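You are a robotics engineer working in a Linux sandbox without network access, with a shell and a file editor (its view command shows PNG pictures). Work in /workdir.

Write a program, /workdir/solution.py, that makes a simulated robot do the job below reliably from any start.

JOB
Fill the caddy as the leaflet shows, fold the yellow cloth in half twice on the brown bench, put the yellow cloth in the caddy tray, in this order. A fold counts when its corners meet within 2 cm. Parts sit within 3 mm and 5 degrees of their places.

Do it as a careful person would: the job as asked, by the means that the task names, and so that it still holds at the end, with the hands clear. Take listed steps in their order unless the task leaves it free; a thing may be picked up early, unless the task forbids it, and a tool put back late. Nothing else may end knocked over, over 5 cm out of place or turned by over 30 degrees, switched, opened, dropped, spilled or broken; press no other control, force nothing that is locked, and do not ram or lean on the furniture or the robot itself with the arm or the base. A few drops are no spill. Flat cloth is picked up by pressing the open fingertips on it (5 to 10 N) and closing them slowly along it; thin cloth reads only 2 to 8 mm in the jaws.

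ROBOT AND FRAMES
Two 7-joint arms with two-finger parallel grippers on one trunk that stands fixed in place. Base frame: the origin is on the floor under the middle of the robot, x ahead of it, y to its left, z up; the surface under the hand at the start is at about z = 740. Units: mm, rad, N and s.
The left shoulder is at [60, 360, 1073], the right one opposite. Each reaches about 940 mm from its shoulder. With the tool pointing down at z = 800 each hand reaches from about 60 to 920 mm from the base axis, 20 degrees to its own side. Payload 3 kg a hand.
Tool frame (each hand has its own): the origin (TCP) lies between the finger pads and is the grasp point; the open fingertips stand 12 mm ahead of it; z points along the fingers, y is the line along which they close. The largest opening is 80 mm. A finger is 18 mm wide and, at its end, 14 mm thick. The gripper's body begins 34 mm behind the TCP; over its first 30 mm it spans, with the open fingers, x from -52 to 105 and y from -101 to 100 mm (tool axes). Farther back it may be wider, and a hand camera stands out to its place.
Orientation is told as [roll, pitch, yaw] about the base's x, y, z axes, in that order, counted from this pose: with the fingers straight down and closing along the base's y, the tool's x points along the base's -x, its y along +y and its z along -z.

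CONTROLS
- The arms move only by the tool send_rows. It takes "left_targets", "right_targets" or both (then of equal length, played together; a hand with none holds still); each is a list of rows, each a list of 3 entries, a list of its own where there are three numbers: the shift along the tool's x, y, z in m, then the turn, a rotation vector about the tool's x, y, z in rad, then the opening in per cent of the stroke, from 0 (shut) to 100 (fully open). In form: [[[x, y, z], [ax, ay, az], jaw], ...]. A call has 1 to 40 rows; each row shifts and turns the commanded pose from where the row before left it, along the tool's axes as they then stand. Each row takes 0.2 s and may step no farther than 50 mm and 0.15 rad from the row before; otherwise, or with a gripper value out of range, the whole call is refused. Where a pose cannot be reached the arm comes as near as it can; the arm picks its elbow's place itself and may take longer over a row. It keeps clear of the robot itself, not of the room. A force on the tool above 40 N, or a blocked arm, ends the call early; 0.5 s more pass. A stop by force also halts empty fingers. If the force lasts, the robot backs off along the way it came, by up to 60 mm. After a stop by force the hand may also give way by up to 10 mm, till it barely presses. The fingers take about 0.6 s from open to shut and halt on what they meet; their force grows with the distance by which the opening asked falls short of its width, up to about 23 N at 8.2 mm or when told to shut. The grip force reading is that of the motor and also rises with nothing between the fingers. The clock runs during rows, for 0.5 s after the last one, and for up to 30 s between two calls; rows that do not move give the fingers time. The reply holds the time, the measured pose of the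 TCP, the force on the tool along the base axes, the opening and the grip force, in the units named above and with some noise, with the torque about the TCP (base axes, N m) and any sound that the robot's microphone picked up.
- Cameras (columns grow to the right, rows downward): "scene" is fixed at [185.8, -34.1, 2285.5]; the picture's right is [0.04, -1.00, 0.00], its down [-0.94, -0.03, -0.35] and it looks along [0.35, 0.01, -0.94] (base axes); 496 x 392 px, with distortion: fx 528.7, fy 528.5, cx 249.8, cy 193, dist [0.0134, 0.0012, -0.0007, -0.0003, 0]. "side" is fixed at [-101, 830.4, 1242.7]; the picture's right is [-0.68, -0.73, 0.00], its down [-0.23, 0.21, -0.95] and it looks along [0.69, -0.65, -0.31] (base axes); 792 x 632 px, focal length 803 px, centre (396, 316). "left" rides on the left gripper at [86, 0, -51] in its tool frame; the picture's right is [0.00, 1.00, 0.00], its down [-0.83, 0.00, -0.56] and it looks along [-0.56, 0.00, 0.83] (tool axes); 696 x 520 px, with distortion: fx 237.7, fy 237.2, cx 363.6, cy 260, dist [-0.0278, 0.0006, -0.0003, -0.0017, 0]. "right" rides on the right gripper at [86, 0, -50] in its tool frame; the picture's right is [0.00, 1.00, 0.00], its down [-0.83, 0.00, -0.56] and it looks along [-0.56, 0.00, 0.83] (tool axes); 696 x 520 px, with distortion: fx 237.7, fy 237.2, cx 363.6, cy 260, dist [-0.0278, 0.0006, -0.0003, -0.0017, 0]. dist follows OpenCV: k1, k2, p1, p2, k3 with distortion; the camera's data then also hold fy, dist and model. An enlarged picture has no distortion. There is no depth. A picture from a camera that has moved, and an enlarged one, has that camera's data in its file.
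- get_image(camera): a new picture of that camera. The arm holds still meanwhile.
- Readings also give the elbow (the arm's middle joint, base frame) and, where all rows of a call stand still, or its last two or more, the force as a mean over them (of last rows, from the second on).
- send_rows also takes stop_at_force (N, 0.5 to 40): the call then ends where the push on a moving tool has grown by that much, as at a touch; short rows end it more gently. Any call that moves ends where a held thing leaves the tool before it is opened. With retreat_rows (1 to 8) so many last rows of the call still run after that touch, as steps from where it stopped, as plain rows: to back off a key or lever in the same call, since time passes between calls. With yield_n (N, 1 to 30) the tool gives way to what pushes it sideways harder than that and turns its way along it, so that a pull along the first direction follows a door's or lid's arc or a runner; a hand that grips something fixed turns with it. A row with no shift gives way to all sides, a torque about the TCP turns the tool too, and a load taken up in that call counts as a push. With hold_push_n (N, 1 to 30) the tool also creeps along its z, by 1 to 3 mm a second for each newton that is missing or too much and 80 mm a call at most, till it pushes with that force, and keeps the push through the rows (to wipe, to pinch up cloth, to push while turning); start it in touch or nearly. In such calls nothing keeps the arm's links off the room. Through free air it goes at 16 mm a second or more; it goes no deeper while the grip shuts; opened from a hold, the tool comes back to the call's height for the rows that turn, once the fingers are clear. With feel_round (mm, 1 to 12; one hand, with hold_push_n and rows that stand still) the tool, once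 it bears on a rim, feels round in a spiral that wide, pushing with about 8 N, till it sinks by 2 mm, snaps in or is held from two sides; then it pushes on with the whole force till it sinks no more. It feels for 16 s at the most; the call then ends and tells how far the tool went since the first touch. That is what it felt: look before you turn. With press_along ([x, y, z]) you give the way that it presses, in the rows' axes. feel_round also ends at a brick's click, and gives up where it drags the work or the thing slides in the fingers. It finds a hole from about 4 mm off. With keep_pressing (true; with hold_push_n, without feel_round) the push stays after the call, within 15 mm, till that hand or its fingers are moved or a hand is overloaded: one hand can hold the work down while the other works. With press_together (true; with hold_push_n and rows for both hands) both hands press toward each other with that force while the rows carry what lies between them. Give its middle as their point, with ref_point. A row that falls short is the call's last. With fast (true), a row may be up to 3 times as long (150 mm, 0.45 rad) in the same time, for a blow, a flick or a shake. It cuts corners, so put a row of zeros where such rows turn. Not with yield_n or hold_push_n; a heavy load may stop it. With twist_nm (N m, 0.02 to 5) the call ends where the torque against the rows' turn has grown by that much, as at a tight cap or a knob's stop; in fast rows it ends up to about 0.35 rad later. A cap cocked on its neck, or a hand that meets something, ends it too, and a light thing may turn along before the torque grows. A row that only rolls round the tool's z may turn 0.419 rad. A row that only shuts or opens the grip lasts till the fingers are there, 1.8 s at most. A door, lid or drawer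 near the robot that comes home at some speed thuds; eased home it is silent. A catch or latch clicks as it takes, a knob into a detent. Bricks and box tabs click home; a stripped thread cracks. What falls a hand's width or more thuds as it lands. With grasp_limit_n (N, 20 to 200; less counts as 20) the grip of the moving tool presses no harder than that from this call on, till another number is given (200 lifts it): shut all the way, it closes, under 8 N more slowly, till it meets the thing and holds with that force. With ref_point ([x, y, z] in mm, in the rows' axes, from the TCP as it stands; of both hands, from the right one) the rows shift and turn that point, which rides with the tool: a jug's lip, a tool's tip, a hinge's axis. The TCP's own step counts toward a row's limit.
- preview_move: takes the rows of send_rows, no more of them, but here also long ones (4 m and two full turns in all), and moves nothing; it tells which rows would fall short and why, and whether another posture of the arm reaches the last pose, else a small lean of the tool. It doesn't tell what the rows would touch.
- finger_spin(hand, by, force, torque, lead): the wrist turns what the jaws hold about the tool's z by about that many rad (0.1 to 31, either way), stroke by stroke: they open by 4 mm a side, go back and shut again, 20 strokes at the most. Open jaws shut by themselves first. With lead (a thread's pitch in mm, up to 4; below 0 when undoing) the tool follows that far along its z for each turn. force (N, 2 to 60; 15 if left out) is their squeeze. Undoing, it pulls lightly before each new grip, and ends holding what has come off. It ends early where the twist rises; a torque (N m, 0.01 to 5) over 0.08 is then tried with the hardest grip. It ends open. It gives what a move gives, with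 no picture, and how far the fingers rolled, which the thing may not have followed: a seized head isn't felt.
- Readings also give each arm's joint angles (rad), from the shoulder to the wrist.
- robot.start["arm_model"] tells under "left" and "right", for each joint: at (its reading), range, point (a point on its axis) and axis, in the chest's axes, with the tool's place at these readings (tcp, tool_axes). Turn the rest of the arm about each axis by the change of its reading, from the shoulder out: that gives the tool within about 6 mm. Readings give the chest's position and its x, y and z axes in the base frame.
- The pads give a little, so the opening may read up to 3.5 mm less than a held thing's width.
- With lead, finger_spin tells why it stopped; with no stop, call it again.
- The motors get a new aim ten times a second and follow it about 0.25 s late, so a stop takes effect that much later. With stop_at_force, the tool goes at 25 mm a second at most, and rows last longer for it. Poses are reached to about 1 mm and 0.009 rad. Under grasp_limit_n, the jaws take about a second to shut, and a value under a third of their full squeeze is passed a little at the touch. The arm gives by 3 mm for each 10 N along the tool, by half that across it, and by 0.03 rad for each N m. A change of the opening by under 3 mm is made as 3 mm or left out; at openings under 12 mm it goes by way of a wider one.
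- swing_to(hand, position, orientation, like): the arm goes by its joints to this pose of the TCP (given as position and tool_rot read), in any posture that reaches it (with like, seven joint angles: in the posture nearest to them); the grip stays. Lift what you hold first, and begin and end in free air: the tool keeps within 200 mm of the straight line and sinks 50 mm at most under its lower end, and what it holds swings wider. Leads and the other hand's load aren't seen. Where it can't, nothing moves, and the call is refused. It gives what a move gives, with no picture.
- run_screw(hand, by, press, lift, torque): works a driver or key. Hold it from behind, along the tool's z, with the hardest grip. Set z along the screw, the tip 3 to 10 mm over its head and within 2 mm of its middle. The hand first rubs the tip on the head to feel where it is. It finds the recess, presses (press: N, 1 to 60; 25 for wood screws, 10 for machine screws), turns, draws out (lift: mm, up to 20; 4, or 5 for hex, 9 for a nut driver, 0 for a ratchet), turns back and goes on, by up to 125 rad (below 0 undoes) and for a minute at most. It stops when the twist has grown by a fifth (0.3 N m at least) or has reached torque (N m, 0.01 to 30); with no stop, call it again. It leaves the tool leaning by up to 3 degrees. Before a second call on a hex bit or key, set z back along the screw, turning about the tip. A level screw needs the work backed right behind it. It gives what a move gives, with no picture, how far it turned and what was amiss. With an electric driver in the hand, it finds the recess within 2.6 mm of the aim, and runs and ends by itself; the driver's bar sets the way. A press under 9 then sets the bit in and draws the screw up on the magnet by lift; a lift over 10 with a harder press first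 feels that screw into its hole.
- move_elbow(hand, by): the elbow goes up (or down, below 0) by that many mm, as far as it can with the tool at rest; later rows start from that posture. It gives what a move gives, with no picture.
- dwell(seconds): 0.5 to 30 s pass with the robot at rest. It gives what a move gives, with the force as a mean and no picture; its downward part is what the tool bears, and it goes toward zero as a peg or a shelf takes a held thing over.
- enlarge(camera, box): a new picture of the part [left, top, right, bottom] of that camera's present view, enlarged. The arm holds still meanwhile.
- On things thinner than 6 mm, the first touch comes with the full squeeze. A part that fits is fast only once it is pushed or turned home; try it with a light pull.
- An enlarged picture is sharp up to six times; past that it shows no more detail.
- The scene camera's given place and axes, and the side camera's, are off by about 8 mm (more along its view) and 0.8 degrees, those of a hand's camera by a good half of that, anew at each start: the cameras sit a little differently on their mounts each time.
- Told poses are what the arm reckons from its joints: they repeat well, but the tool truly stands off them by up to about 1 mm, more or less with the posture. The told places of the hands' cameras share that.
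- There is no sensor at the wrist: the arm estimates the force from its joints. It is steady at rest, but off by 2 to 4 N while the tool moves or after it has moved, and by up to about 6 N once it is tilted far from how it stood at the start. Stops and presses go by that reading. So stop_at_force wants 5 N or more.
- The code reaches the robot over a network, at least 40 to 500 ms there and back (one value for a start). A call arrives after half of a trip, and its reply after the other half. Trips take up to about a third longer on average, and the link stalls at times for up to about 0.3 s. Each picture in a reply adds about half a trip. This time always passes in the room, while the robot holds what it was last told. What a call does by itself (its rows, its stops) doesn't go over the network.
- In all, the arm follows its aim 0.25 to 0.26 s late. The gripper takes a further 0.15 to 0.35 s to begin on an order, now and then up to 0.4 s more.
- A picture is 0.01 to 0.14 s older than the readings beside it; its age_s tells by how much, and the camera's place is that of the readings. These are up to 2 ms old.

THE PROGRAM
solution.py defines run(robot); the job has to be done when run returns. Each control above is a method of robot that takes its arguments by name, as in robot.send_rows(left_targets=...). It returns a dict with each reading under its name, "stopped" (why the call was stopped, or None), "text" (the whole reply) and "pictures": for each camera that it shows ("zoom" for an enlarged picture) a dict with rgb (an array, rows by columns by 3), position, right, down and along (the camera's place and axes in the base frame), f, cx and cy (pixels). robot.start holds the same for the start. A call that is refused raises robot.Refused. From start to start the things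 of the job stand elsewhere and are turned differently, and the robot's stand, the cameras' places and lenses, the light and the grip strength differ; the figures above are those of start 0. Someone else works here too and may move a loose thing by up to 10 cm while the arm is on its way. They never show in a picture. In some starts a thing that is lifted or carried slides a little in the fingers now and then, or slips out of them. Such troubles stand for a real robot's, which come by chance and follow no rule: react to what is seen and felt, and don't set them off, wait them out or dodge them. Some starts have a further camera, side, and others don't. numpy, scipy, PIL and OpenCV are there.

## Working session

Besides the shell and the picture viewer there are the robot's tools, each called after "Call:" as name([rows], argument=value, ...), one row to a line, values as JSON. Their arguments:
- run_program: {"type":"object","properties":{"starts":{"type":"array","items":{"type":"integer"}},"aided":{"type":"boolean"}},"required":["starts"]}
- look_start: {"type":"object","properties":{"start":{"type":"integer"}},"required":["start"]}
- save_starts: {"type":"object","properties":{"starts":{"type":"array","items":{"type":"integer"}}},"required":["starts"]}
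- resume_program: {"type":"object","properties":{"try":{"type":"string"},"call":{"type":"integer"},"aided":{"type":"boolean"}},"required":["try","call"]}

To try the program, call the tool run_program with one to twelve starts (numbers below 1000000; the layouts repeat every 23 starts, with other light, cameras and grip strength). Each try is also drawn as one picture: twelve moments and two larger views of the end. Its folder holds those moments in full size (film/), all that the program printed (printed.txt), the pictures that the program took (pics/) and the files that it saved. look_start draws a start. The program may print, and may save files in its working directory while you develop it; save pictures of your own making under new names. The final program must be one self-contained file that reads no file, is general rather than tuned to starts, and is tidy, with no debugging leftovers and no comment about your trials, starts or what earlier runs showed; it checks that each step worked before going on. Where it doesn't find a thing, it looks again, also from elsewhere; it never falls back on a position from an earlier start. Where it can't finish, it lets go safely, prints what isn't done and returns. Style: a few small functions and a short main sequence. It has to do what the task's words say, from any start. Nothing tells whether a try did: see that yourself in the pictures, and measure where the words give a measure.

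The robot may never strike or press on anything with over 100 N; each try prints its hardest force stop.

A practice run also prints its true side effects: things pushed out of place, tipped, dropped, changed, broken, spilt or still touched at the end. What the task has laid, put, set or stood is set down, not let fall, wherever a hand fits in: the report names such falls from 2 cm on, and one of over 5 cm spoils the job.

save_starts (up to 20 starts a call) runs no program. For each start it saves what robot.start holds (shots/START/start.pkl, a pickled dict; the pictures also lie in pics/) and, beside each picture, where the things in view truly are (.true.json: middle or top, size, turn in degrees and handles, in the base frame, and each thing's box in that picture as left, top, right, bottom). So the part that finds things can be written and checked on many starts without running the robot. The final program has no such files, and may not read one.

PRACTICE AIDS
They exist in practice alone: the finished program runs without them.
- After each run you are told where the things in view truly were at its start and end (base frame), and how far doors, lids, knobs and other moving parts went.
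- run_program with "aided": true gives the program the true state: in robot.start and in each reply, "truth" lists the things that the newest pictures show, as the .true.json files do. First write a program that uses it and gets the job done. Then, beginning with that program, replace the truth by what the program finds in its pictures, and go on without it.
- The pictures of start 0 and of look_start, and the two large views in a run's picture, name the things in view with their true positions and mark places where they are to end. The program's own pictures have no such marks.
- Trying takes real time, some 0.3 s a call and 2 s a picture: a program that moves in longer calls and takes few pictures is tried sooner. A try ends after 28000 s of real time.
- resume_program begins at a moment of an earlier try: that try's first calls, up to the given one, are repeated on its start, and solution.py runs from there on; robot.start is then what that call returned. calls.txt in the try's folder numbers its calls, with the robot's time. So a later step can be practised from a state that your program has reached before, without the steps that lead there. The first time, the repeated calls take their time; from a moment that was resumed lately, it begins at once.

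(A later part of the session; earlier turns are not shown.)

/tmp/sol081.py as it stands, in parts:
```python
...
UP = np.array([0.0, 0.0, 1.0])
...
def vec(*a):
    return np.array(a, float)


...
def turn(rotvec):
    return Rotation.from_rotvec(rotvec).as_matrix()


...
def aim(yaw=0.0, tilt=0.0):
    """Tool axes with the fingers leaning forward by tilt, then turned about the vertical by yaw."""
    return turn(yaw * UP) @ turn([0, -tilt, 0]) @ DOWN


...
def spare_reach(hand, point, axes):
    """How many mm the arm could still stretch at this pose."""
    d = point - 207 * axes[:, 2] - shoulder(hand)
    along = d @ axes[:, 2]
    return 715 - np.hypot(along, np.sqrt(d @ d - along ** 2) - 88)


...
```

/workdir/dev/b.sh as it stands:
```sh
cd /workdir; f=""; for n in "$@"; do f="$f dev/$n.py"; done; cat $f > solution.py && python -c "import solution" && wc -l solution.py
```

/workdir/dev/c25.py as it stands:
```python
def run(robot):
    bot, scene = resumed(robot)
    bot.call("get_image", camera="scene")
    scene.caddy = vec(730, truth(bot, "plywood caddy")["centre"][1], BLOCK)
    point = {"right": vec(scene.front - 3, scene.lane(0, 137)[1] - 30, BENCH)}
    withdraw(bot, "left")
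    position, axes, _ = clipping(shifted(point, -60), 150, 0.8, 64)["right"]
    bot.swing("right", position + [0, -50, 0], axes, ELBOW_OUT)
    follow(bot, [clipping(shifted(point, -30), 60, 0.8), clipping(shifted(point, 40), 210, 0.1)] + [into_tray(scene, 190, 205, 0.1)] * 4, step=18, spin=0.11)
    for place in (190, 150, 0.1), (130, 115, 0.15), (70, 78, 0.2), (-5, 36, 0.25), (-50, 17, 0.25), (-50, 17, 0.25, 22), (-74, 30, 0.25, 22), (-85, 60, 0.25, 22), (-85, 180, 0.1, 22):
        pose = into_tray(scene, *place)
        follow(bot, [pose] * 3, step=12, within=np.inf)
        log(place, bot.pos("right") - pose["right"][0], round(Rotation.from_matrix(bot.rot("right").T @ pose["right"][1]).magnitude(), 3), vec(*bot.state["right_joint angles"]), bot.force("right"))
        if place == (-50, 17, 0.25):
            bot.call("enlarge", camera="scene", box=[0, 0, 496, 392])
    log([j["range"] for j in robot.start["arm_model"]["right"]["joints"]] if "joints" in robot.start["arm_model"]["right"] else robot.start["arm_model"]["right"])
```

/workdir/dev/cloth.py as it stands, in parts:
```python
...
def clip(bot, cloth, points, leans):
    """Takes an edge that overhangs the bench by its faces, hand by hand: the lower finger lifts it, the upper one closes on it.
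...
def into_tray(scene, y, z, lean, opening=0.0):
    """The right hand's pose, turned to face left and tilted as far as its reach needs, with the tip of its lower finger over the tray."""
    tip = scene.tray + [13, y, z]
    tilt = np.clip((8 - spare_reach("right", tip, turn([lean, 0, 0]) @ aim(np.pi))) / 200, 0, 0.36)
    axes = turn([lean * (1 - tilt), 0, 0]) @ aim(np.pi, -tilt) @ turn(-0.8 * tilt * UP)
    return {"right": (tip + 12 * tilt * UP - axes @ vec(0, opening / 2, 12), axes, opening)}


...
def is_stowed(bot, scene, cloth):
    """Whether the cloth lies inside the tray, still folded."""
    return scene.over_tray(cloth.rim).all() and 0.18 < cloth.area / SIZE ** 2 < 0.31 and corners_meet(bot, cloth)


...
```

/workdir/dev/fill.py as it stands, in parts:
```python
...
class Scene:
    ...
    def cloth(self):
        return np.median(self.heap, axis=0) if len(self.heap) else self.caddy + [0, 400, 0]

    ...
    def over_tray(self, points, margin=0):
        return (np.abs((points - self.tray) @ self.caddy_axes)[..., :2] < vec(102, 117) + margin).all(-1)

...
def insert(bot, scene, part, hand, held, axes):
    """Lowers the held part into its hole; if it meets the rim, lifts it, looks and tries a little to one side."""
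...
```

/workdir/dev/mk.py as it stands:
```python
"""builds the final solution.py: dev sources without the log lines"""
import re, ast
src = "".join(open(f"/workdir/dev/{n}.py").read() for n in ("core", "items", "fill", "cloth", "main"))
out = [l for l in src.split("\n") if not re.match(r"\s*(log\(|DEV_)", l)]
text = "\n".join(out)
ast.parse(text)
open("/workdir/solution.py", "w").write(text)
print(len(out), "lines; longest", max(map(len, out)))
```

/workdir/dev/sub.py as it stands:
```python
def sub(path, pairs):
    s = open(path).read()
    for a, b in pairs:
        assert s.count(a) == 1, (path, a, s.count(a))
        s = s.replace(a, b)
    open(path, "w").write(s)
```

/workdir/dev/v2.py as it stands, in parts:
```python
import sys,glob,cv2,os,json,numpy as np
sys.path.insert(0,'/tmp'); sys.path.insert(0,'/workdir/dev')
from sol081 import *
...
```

Call:
run_program(starts=[133,128,130], aided=true)

```text
start 133: the program ran to its end; ended at 36 s after 15 calls; force stops 0; side effects: none; picture: runs/086_start133/film.png
truly, at the start (base frame, mm): door oil bottle middle [765.0, 155.0, 790.0], turned -111.0 degrees; round wax brush middle [778.0, 39.0, 800.0], turned -121.0 degrees; touch-up pen middle [684.0, -129.0, 796.0], turned -83.0 degrees; small wax tin middle [774.0, -84.0, 761.0], turned -4.0 degrees; filler stick middle [615.0, -69.0, 779.0], turned 54.0 degrees; lock graphite puffer middle [854.0, 17.0, 788.0], turned 108.0 degrees; yellow cloth middle [747.0, -298.0, 766.0], its own corners [[696.0, -299.0, 743.0], [745.0, -418.0, 741.0], [705.0, -345.0, 800.0], [769.0, -152.0, 741.0]], 20% lying open; brown bench top [871.0, -350.0, 740.0], turned -90.0 degrees; caddy tray top [790.0, -670.0, 748.0], turned -90.0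 degrees; plywood caddy middle [730.0, -670.0, 762.0], turned -90.0 degrees
truly, at the end (base frame, mm): door oil bottle middle [765.0, 155.0, 790.0], turned -111.0 degrees; round wax brush middle [778.0, 39.0, 800.0], turned -121.0 degrees; touch-up pen middle [684.0, -129.0, 796.0], turned -83.0 degrees; small wax tin middle [774.0, -84.0, 761.0], turned -4.0 degrees; filler stick middle [615.0, -69.0, 779.0], turned 54.0 degrees; lock graphite puffer middle [854.0, 17.0, 788.0], turned 108.0 degrees; yellow cloth middle [747.0, -298.0, 766.0], its own corners [[696.0, -299.0, 743.0], [745.0, -418.0, 741.0], [705.0, -345.0, 800.0], [769.0, -152.0, 741.0]], 20% lying open; brown bench top [871.0, -350.0, 740.0], turned -90.0 degrees; caddy tray top [790.0, -670.0, 748.0], turned -90.0 degrees; plywood caddy middle [730.0, -670.0, 762.0], turned -90.0 degrees

start 128: the program ran to its end; ended at 35 s after 14 calls; force stops 0; side effects: none; picture: runs/086_start128/film.png
truly, at the start (base frame, mm): door oil bottle middle [816.0, 440.0, 790.0], turned 172.0 degrees; round wax brush middle [861.0, 507.0, 800.0], turned -51.0 degrees; touch-up pen middle [744.0, 390.0, 796.0], turned -126.0 degrees; small wax tin middle [565.0, 453.0, 761.0], turned -119.0 degrees; filler stick middle [720.0, 521.0, 779.0], turned 25.0 degrees; lock graphite puffer middle [674.0, 582.0, 788.0], turned -133.0 degrees; yellow cloth middle [722.0, 199.0, 766.0], its own corners [[676.0, 191.0, 747.0], [703.0, 76.0, 741.0], [670.0, 160.0, 741.0], [735.0, 334.0, 741.0]], 18% lying open; brown bench top [871.0, 150.0, 740.0], turned -90.0 degrees; caddy tray top [790.0, -170.0, 748.0], turned -90.0 degrees; plywood caddy middle [730.0, -170.0, 762.0], turned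 -90.0 degrees
truly, at the end (base frame, mm): door oil bottle middle [816.0, 440.0, 790.0], turned 172.0 degrees; round wax brush middle [861.0, 507.0, 800.0], turned -51.0 degrees; touch-up pen middle [744.0, 390.0, 796.0], turned -126.0 degrees; small wax tin middle [565.0, 453.0, 761.0], turned -119.0 degrees; filler stick middle [720.0, 521.0, 779.0], turned 25.0 degrees; lock graphite puffer middle [674.0, 582.0, 788.0], turned -133.0 degrees; yellow cloth middle [722.0, 199.0, 766.0], its own corners [[676.0, 191.0, 747.0], [703.0, 76.0, 741.0], [670.0, 160.0, 741.0], [735.0, 334.0, 741.0]], 18% lying open; brown bench top [871.0, 150.0, 740.0], turned -90.0 degrees; caddy tray top [790.0, -170.0, 748.0], turned -90.0 degrees; plywood caddy middle [730.0, -170.0, 762.0], turned -90.0 degrees; leaflet middle [1096.0, 18.0, 873.0], turned -86.0 degrees

start 130: the program ran to its end; ended at 36 s after 14 calls; force stops 0; side effects: none; picture: runs/086_start130/film.png
truly, at the start (base frame, mm): door oil bottle middle [751.0, 535.0, 790.0], turned -33.0 degrees; round wax brush middle [701.0, 457.0, 800.0], turned -58.0 degrees; touch-up pen middle [832.0, 325.0, 796.0], turned -97.0 degrees; small wax tin middle [835.0, 401.0, 761.0], turned -174.0 degrees; filler stick middle [702.0, 299.0, 779.0], turned 119.0 degrees; lock graphite puffer middle [603.0, 422.0, 788.0], turned -23.0 degrees; yellow cloth middle [792.0, 101.0, 762.0], its own corners [[739.0, 96.0, 747.0], [760.0, -27.0, 741.0], [739.0, 74.0, 778.0], [770.0, 215.0, 741.0]], 22% lying open; brown bench top [871.0, 50.0, 740.0], turned -90.0 degrees; caddy tray top [790.0, -270.0, 748.0], turned -90.0 degrees; plywood caddy middle [730.0, -270.0, 762.0], turned -90.0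 degrees
truly, at the end (base frame, mm): door oil bottle middle [751.0, 535.0, 790.0], turned -33.0 degrees; round wax brush middle [701.0, 457.0, 800.0], turned -58.0 degrees; touch-up pen middle [832.0, 325.0, 796.0], turned -97.0 degrees; small wax tin middle [835.0, 401.0, 761.0], turned -174.0 degrees; filler stick middle [702.0, 299.0, 779.0], turned 119.0 degrees; lock graphite puffer middle [603.0, 422.0, 788.0], turned -23.0 degrees; yellow cloth middle [792.0, 101.0, 762.0], its own corners [[739.0, 96.0, 747.0], [760.0, -27.0, 741.0], [739.0, 74.0, 778.0], [770.0, 215.0, 741.0]], 22% lying open; brown bench top [871.0, 50.0, 740.0], turned -90.0 degrees; caddy tray top [790.0, -270.0, 748.0], turned -90.0 degrees; plywood caddy middle [730.0, -270.0, 762.0], turned -90.0 degrees
```

```bash
cd /workdir; for s in 133 128 130; do cat runs/086_start$s/log.txt | cut -c1-260; done
```

```text
[20 c6] (190, 150, 0.1) [ 0.1   0.1  -0.04] 0.007 [-0.76  1.12  1.01  1.17 -0.82  1.28 -2.98] [-0.5 -1.5  0. ]
[22 c7] (130, 115, 0.15) [ 0.1  -0.01 -0.37] 0.005 [-0.79  1.22  0.98  1.05 -0.79  1.28 -3.12] [1.  0.1 1.2]
[24 c8] (70, 78, 0.2) [-0.06 -0.02 -0.2 ] 0.007 [-0.73  1.35  0.94  0.78 -0.75  1.34 -3.3 ] [0.7 0.1 1.1]
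[27 c9] (-5, 36, 0.25) [0.07 0.47 0.27] 0.004 [-0.87  1.43  0.96  0.84 -0.77  1.09 -3.54] [-0.4  0.2  1.1]
[29 c10] (-50, 17, 0.25) [ 0.1  -1.02 -0.23] 0.001 [-0.97  1.7   1.43  0.76 -1.31  1.13 -3.65] [1.5 0.8 0.9]
[30 c12] (-50, 17, 0.25, 22) [-0.26  0.93 -0.19] 0.001 [-1.02  1.66  1.36  0.88 -1.26  1.08 -3.59] [-0.6 -0.6  2.2]
[32 c13] (-74, 30, 0.25, 22) [-1.22  1.21  0.1 ] 0.01 [-1.06  1.72  1.51  0.88 -1.41  1.1  -3.64] [-0.8 -0.8  0.9]
[33 c14] (-85, 60, 0.25, 22) [ -1.15  12.2  -29.7 ] 0.013 [-1.06  1.72  1.51  0.88 -1.41  1.1  -3.64] [-0.8 -0.9  0.8]
[36 c15] (-85, 180, 0.1, 22) [-0.43  0.09  0.3 ] 0.009 [-1.03  1.44  1.44  0.85 -1.25  1.28 -3.59] [0.3 1.  0.9]
[36 c15] {'at': [-0.27978, -0.37629, 0.0473, 2.70386, 0.02409, 0.81629, -0.25272], 'range': [[-2.86234, 2.86234], [-1.72788, 1.72788], [-2.86234, 2.86234], [0.10472, 3.03687], [-2.86234, 2.86234], [-0.57596, 3.12414], [-3.64774, 2.07694]], 'point': [[60.0, -36
[36 c15] real 30
[17 c5] (190, 150, 0.1) [-0.05  0.8  -0.27] 0.006 [ 0.07  1.37  1.18  0.73 -1.19  1.3  -2.52] [-0.5 -0.9 -0.4]
[19 c6] (130, 115, 0.15) [ 0.35 -0.73 -0.11] 0.004 [-0.07  1.41  1.21  0.79 -1.09  1.33 -2.5 ] [ 0.1  1.3 -0.4]
[21 c7] (70, 78, 0.2) [-0.9   0.38  0.54] 0.007 [-0.28  1.45  1.25  1.   -1.13  1.25 -2.5 ] [ 0.9  0.6 -0.9]
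[24 c8] (-5, 36, 0.25) [ 0.3  -0.03 -1.53] 0.004 [-0.46  1.51  1.25  1.13 -1.15  1.17 -2.58] [ 1.6  1.6 -1.2]
[26 c9] (-50, 17, 0.25) [-0.3  -0.13  0.67] 0.008 [-0.54  1.49  1.19  1.18 -1.11  1.12 -2.64] [ 0.2  2.6 -1.9]
[28 c11] (-50, 17, 0.25, 22) [ 0.    0.31 -0.55] 0.004 [-0.51  1.49  1.19  1.16 -1.1   1.13 -2.63] [ 0.3  2.  -1.2]
[30 c12] (-74, 30, 0.25, 22) [-0.3   0.01  0.45] 0.004 [-0.56  1.45  1.19  1.2  -1.09  1.14 -2.64] [ 0.8  0.3 -1.3]
[32 c13] (-85, 60, 0.25, 22) [ 0.2   0.81 -0.55] 0.003 [-0.59  1.41  1.21  1.22 -1.06  1.17 -2.65] [ 0.1  0.3 -0.2]
[35 c14] (-85, 180, 0.1, 22) [-0.3  -0.75  0.46] 0.004 [-0.55  1.21  1.25  1.2  -1.03  1.37 -2.6 ] [ 0.   1.  -1.4]
[35 c14] {'at': [0.44436, 0.40404, 0.08936, 1.62665, -0.0391, 1.113, 0.54437], 'range': [[-2.86234, 2.86234], [-1.72788, 1.72788], [-2.86234, 2.86234], [0.10472, 3.03687], [-2.86234, 2.86234], [-0.57596, 3.12414], [-3.64774, 2.07694]], 'point': [[60.0, -360.0,
[35 c14] real 28
[16 c5] (190, 150, 0.1) [0.6  0.1  0.26] 0.006 [-0.13  1.29  1.12  0.87 -0.99  1.37 -2.51] [-0.2  0.4  0.5]
[19 c6] (130, 115, 0.15) [ 0.4   0.29 -0.47] 0.006 [-0.34  1.31  1.17  1.09 -1.02  1.26 -2.53] [-1.9  1.8 -0.7]
[21 c7] (70, 78, 0.2) [ 0.   -0.12 -0.16] 0.006 [-0.49  1.36  1.17  1.2  -1.04  1.18 -2.59] [-1.5  1.5 -0.4]
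[24 c8] (-5, 36, 0.25) [ 0.   -0.03 -0.33] 0.004 [-0.62  1.43  1.17  1.22 -1.05  1.14 -2.71] [-1.   0.3  0.1]
[26 c9] (-50, 17, 0.25) [-0.5   0.07 -0.33] 0.008 [-0.68  1.45  1.14  1.22 -1.04  1.11 -2.77] [-1.8  1.  -0.3]
[28 c11] (-50, 17, 0.25, 22) [0.5  0.21 0.35] 0.005 [-0.65  1.44  1.14  1.21 -1.04  1.12 -2.77] [-0.7 -0.2 -1.1]
[30 c12] (-74, 30, 0.25, 22) [ 0.    0.21 -0.45] 0.005 [-0.69  1.42  1.15  1.22 -1.02  1.14 -2.79] [-1.  -0.1 -0.1]
[32 c13] (-85, 60, 0.25, 22) [ 0.2  -0.19  0.05] 0.008 [-0.73  1.38  1.19  1.25 -1.02  1.18 -2.79] [-2.3  0.6 -0.4]
[35 c14] (-85, 180, 0.1, 22) [-0.3   0.25  0.46] 0.003 [-0.7   1.18  1.24  1.24 -0.99  1.36 -2.73] [-0.8  1.7  0. ]
[35 c14] {'at': [0.25133, 0.07784, 0.0946, 2.19615, -0.0096, 0.8683, 0.35203], 'range': [[-2.86234, 2.86234], [-1.72788, 1.72788], [-2.86234, 2.86234], [0.10472, 3.03687], [-2.86234, 2.86234], [-0.57596, 3.12414], [-3.64774, 2.07694]], 'point': [[60.0, -360.0,
[35 c14] real 31
```

```bash
cd /workdir; cat > /tmp/p.py <<'E'
import sys; sys.path.insert(0,'/workdir/dev')
from sub import sub
sub('/workdir/dev/cloth.py', [
('''    tip = scene.tray + [13, y, z]
    tilt = np.clip((8 - spare_reach("right", tip, turn([lean, 0, 0]) @ aim(np.pi))) / 200, 0, 0.36)
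    axes = turn([lean * (1 - tilt), 0, 0]) @ aim(np.pi, -tilt) @ turn(-0.8 * tilt * UP)
    return {"right": (tip + 12 * tilt * UP - axes @ vec(0, opening / 2, 12), axes, opening)}
''','''    tip = scene.tray + [26, y, z]
    tilt = np.clip((12 - spare_reach("right", tip, turn([lean, 0, 0]) @ aim(np.pi))) / 235, 0, 0.4)
    axes = turn([lean * (1 - tilt), 0, 0]) @ aim(np.pi, -tilt)
    return {"right": (tip + tilt * vec(-30, 0, 12) - axes @ vec(0, opening / 2, 12), axes, opening)}
'''),
('return scene.over_tray(cloth.rim).all() and','return scene.over_tray(cloth.rim, 6).all() and'),
])
E
python /tmp/p.py; sed -i '/arm_model/d; /camera="scene", box/d; /if place == /d' dev/c25.py; sed -i 's/^        log(place,/        log(place, round(spare_reach("right", *pose["right"][:2])), pose["right"][1][:, 2],/' dev/c25.py; sh dev/b.sh core items fill cloth r1 m2 c25 dbg
```

```text
2045 solution.py
```

Call:
run_program(starts=[133,128], aided=true)

```text
start 133: the program ran to its end; ended at 36 s after 14 calls; force stops 0; side effects: none; picture: runs/087_start133/film.png
truly, at the start (base frame, mm): door oil bottle middle [765.0, 155.0, 790.0], turned -111.0 degrees; round wax brush middle [778.0, 39.0, 800.0], turned -121.0 degrees; touch-up pen middle [684.0, -129.0, 796.0], turned -83.0 degrees; small wax tin middle [774.0, -84.0, 761.0], turned -4.0 degrees; filler stick middle [615.0, -69.0, 779.0], turned 54.0 degrees; lock graphite puffer middle [854.0, 17.0, 788.0], turned 108.0 degrees; yellow cloth middle [747.0, -298.0, 766.0], its own corners [[696.0, -299.0, 743.0], [745.0, -418.0, 741.0], [705.0, -345.0, 800.0], [769.0, -152.0, 741.0]], 20% lying open; brown bench top [871.0, -350.0, 740.0], turned -90.0 degrees; caddy tray top [790.0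, -670.0, 748.0], turned -90.0 degrees; plywood caddy middle [730.0, -670.0, 762.0], turned -90.0 degrees
truly, at the end (base frame, mm): door oil bottle middle [765.0, 155.0, 790.0], turned -111.0 degrees; round wax brush middle [778.0, 39.0, 800.0], turned -121.0 degrees; touch-up pen middle [684.0, -129.0, 796.0], turned -83.0 degrees; small wax tin middle [774.0, -84.0, 761.0], turned -4.0 degrees; filler stick middle [615.0, -69.0, 779.0], turned 54.0 degrees; lock graphite puffer middle [854.0, 17.0, 788.0], turned 108.0 degrees; yellow cloth middle [747.0, -298.0, 766.0], its own corners [[696.0, -299.0, 743.0], [745.0, -418.0, 741.0], [705.0, -345.0, 800.0], [769.0, -152.0, 741.0]], 20% lying open; brown bench top [871.0, -350.0, 740.0], turned -90.0 degrees; caddy tray top [790.0, -670.0, 748.0], turned -90.0 degrees; plywood caddy middle [730.0, -670.0, 762.0], turned -90.0 degrees

start 128: the program ran to its end; ended at 35 s after 13 calls; force stops 0; side effects: none; picture: runs/087_start128/film.png
truly, at the start (base frame, mm): door oil bottle middle [816.0, 440.0, 790.0], turned 172.0 degrees; round wax brush middle [861.0, 507.0, 800.0], turned -51.0 degrees; touch-up pen middle [744.0, 390.0, 796.0], turned -126.0 degrees; small wax tin middle [565.0, 453.0, 761.0], turned -119.0 degrees; filler stick middle [720.0, 521.0, 779.0], turned 25.0 degrees; lock graphite puffer middle [674.0, 582.0, 788.0], turned -133.0 degrees; yellow cloth middle [722.0, 199.0, 766.0], its own corners [[676.0, 191.0, 747.0], [703.0, 76.0, 741.0], [670.0, 160.0, 741.0], [735.0, 334.0, 741.0]], 18% lying open; brown bench top [871.0, 150.0, 740.0], turned -90.0 degrees; caddy tray top [790.0, -170.0, 748.0], turned -90.0 degrees; plywood caddy middle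 [730.0, -170.0, 762.0], turned -90.0 degrees
truly, at the end (base frame, mm): door oil bottle middle [816.0, 440.0, 790.0], turned 172.0 degrees; round wax brush middle [861.0, 507.0, 800.0], turned -51.0 degrees; touch-up pen middle [744.0, 390.0, 796.0], turned -126.0 degrees; small wax tin middle [565.0, 453.0, 761.0], turned -119.0 degrees; filler stick middle [720.0, 521.0, 779.0], turned 25.0 degrees; lock graphite puffer middle [674.0, 582.0, 788.0], turned -133.0 degrees; yellow cloth middle [722.0, 199.0, 766.0], its own corners [[676.0, 191.0, 747.0], [703.0, 76.0, 741.0], [670.0, 160.0, 741.0], [735.0, 334.0, 741.0]], 18% lying open; brown bench top [871.0, 150.0, 740.0], turned -90.0 degrees; caddy tray top [790.0, -170.0, 748.0], turned -90.0 degrees; plywood caddy middle [730.0, -170.0, 762.0], turned -90.0 degrees; leaflet middle [1096.0, 18.0, 873.0], turned -86.0 degrees
```

```bash
cd /workdir; for s in 133 128; do cat runs/087_start$s/log.txt | cut -c1-260; done
```

```text
[20 c6] (190, 150, 0.1) 32 [ 0.   0.1 -1. ] [ 0.3  -0.3   0.46] 0.005 [-0.7   1.14  0.96  1.08 -0.78  1.29 -3.02] [-1.1 -0.5 -0.4]
[22 c7] (130, 115, 0.15) 17 [ 0.    0.15 -0.99] [-0.7   0.19 -0.07] 0.008 [-0.72  1.26  0.97  0.93 -0.8   1.33 -3.15] [0.  0.4 0.2]
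[24 c8] (70, 78, 0.2) 13 [ 0.07  0.18 -0.98] [ 0.9   0.01 -0.42] 0.006 [-0.77  1.35  0.96  0.85 -0.77  1.24 -3.27] [ 0.5 -0.5  0.7]
[27 c9] (-5, 36, 0.25) 12 [ 0.23  0.19 -0.96] [-0.43  0.04  0.69] 0.003 [-0.88  1.42  0.95  0.86 -0.77  1.04 -3.38] [-0.3  0.5  1.4]
[29 c10] (-50, 17, 0.25) 9 [ 0.32  0.16 -0.93] [ 0.16 -0.79 -0.01] 0.001 [-0.9   1.49  0.95  0.8  -0.77  0.94 -3.48] [0.8 0.2 1. ]
[30 c11] (-50, 17, 0.25, 22) 14 [ 0.32  0.16 -0.93] [ 0.16 -0.33 -0.06] 0.001 [-0.92  1.46  0.94  0.88 -0.78  0.91 -3.44] [-0.6  0.4  0.3]
[32 c12] (-74, 30, 0.25, 22) 13 [ 0.36  0.15 -0.92] [-0.05  0.8  -0.  ] 0.005 [-0.95  1.45  0.95  0.87 -0.77  0.89 -3.48] [-1.4 -0.1  1. ]
[33 c13] (-85, 60, 0.25, 22) 13 [ 0.37  0.14 -0.92] [-0.84 -0.05 -0.27] 0.004 [-0.98  1.43  1.02  0.87 -0.81  0.93 -3.47] [-1.2 -2.3  1.4]
[36 c14] (-85, 180, 0.1, 22) 13 [ 0.31  0.06 -0.95] [-0.04 -0.3  -0.13] 0.003 [-0.95  1.24  1.    0.86 -0.79  1.11 -3.42] [0.8 1.1 0.8]
[36 c14] real 31
[16 c5] (190, 150, 0.1) 6 [ 0.2   0.08 -0.98] [-0.08 -0.16 -0.41] 0.003 [ 0.07  1.36  1.14  0.74 -1.19  1.25 -2.38] [-0.2 -0.3 -0.7]
[19 c6] (130, 115, 0.15) 11 [ 0.08  0.14 -0.99] [ 0.52 -0.05  0.8 ] 0.003 [-0.07  1.42  1.23  0.81 -1.17  1.29 -2.46] [ 1.1  1.6 -0.5]
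[21 c7] (70, 78, 0.2) 15 [ 0.    0.2  -0.98] [-1.1   0.38 -0.16] 0.003 [-0.21  1.46  1.23  0.89 -1.1   1.27 -2.56] [ 0.5  0.7 -0.8]
[24 c8] (-5, 36, 0.25) 31 [ 0.    0.25 -0.97] [-0.3  -0.23 -0.73] 0.004 [-0.4   1.49  1.19  1.04 -1.08  1.16 -2.63] [ 2.   1.5 -0.8]
[26 c9] (-50, 17, 0.25) 35 [ 0.    0.25 -0.97] [ 0.2  -0.23  0.07] 0.005 [-0.47  1.5   1.17  1.06 -1.06  1.15 -2.69] [ 0.1  1.7 -1.5]
[28 c10] (-50, 17, 0.25, 22) 34 [ 0.    0.25 -0.97] [0.3  0.41 0.35] 0.008 [-0.46  1.49  1.17  1.07 -1.07  1.13 -2.67] [-0.8  0.5 -1.1]
[30 c11] (-74, 30, 0.25, 22) 39 [ 0.    0.25 -0.97] [-0.4  -0.19 -0.45] 0.005 [-0.5   1.46  1.17  1.1  -1.05  1.15 -2.69] [ 0.7  0.3 -1.2]
[31 c12] (-85, 60, 0.25, 22) 43 [ 0.    0.25 -0.97] [ 0.2   0.11 -0.25] 0.005 [-0.54  1.43  1.22  1.13 -1.06  1.2  -2.68] [ 0.1  1.2 -0.7]
[34 c13] (-85, 180, 0.1, 22) 37 [ 0.   0.1 -1. ] [ 0.3  -0.15 -0.24] 0.005 [-0.49  1.24  1.25  1.09 -1.04  1.41 -2.64] [-0.6 -0.2 -0.3]
[34 c13] real 28
```

```bash
cd /workdir && python dev/mk.py; python dev/chk.py; cp solution.py dev/solution_088.py; wc -l solution.py; diff dev/solution_081.py solution.py | head -300
```

```text
1904 lines; longest 159
undefined set()
unused set()
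1903 solution.py
741c741
<     """One where the view shows the cloth's colour, or the pale yellow that glare makes of it."""
---
>     """One where the view shows the cloth's colour, or the pale yellow that glare makes of a part of it."""
742a743
>     plain = (blue + 0.5 * red < -0.14) & (-0.22 < red) & (red < 0.03 - 0.12 * blue)
744c745,747
<     return (glaring | (blue + 0.5 * red < -0.14) & (-0.22 < red) & (red < 0.03 - 0.12 * blue)).astype(np.float32)
---
>     patches = cv2.connectedComponents((plain | glaring).astype(np.uint8))[1]
>     mostly_plain = np.bincount(patches.ravel(), plain.ravel()) > 0.25 * np.bincount(patches.ravel())
>     return (plain | mostly_plain[patches]).astype(np.float32)
1358c1361
<     ways = unit(corners[[k - 1, k + 1]] - corners[k])
---
>     ways = unit(corners[[k - 1, k - 3]] - corners[k])
1678a1682,1688
> def turn_about(bot, scene, cloth):
>     """Turns the twice folded cloth till its open side overhangs the bench's front; returns where it then lies."""
>     heading, square_on = heading_of(*cloth.corners()[:2]) - np.pi / 2, 0.05
>     return steer(bot, cloth, [(cloth.middle, heading), (scene.lane(130, 200), heading), (scene.lane(130, 200), square_on),
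>                               (scene.lane(72 - overhang_for(cloth), 137), square_on)])
> 
> 
1776,1781d1785
< def clip_point(cloth):
<     """Where the near edge of the twice folded cloth is taken: beside its open corner."""
<     left, right = cloth.corners()[:2]
<     return left + 45 * unit(right - left)
< 
< 
1783,1787c1787,1791
<     """The right hand's pose, turned to face left, with the tip of its lower finger over the tray."""
<     tray = scene.tray - [35, 0, 0]
<     tilt = np.clip((12 - min(spare_reach("right", tray + [0, dy, 30], aim(np.pi)) for dy in (-90, 190))) / 170, 0, 0.25)
<     axes = turn([lean, 0, 0]) @ aim(np.pi, -tilt)
<     return {"right": (tray + [0, y, z] + opening / 2 * vec(0, np.cos(lean), np.sin(lean)) - 12 * axes[:, 2], axes, opening)}
---
>     """The right hand's pose, turned to face left and tilted as far as its reach needs, with the tip of its lower finger over the tray."""
>     tip = scene.tray + [26, y, z]
>     tilt = np.clip((12 - spare_reach("right", tip, turn([lean, 0, 0]) @ aim(np.pi))) / 235, 0, 0.4)
>     axes = turn([lean * (1 - tilt), 0, 0]) @ aim(np.pi, -tilt)
>     return {"right": (tip + tilt * vec(-30, 0, 12) - axes @ vec(0, opening / 2, 12), axes, opening)}
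1791,1792c1795,1796
<     """Takes all layers of the folded cloth where it overhangs the bench, and draws it over the tray's left wall."""
<     point = {"right": vec(scene.front - 3, clip_point(cloth)[1], BENCH)}
---
>     """Takes all layers of the folded cloth beside its open corner, and draws it over the tray's left wall."""
>     point = {"right": vec(scene.front - 3, cloth.corners()[1, 1] + 47, BENCH)}
1808c1812
<     hand, k, offset, yaw, limit = ("left", 0, (30, -30, 140), -0.8, 17.5) if cloth.level == BENCH else ("right", 1, (-25, 35, 165), 1.57, 14.5)
---
>     hand, k, offset, yaw, limit = ("left", 0, (30, -30, 140), -0.8, 17.5) if cloth.level == BENCH else ("right", 2, (25, 35, 165), 1.57, 14.5)
1826a1831
> HEAPED, OPENED, DOUBLED, QUARTERED, TURNED = range(5)
1831c1836
<     return scene.over_tray(cloth.rim).all() and 0.18 < cloth.area / SIZE ** 2 < 0.31 and corners_meet(bot, cloth)
---
>     return scene.over_tray(cloth.rim, 6).all() and 0.18 < cloth.area / SIZE ** 2 < 0.31 and corners_meet(bot, cloth)
1834,1835c1839,1840
< def next_step(bot, scene, cloth, folds, tries):
<     """What is to be done next with a cloth that has got so many folds; it is opened out unless it looks as they should leave it."""
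---
> def next_step(bot, scene, cloth, stage, tries):
>     """What is to be done next with a cloth at this stage; it is opened out unless it looks as it then should."""
1837c1842
<         return None if folds == 2 and is_stowed(bot, scene, cloth) else open_out
---
>         return None if stage == TURNED and is_stowed(bot, scene, cloth) else open_out
1840c1845
<     if folds == 1 and cloth.oblong(WHOLE, HALF):
---
>     if stage == DOUBLED and cloth.oblong(WHOLE, HALF):
1842c1847
<     if folds == 0 and cloth.lies_open(drooping=tries > 0) or folds == 1 and cloth.oblong(HALF, WHOLE):
---
>     if stage == OPENED and cloth.lies_open(drooping=tries > 0) or stage == DOUBLED and cloth.oblong(HALF, WHOLE):
1844c1849,1851
<     if folds == 2 and cloth.oblong(HALF, HALF) and (tries > 0 or corners_meet(bot, cloth)):
---
>     if stage == QUARTERED and cloth.oblong(HALF, HALF) and corners_meet(bot, cloth):
>         return turn_about
>     if stage == TURNED and cloth.oblong(HALF, HALF):
1851c1858
<     folds, tries, near, held, best, doubt, in_tray, last = None, 0, scene.cloth, {}, 0, 0, False, np.zeros(3)
---
>     stage, tries, near, held, best, doubt, in_tray, last = HEAPED, 0, scene.cloth, {}, 0, 0, False, np.zeros(3)
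1856c1863
<             step = next_step(bot, scene, cloth, folds, tries)
---
>             step = next_step(bot, scene, cloth, stage, tries)
1861c1868
<                 folds, tries = 0, 0
---
>                 stage, tries = OPENED, 0
1866,1867c1873,1874
<             if step == fold:
<                 folds, tries, held, best = folds + 1, 0, {}, 0
---
>             if step in (fold, turn_about):
>                 stage, tries, held, best = stage + 1, 0, {}, 0
```

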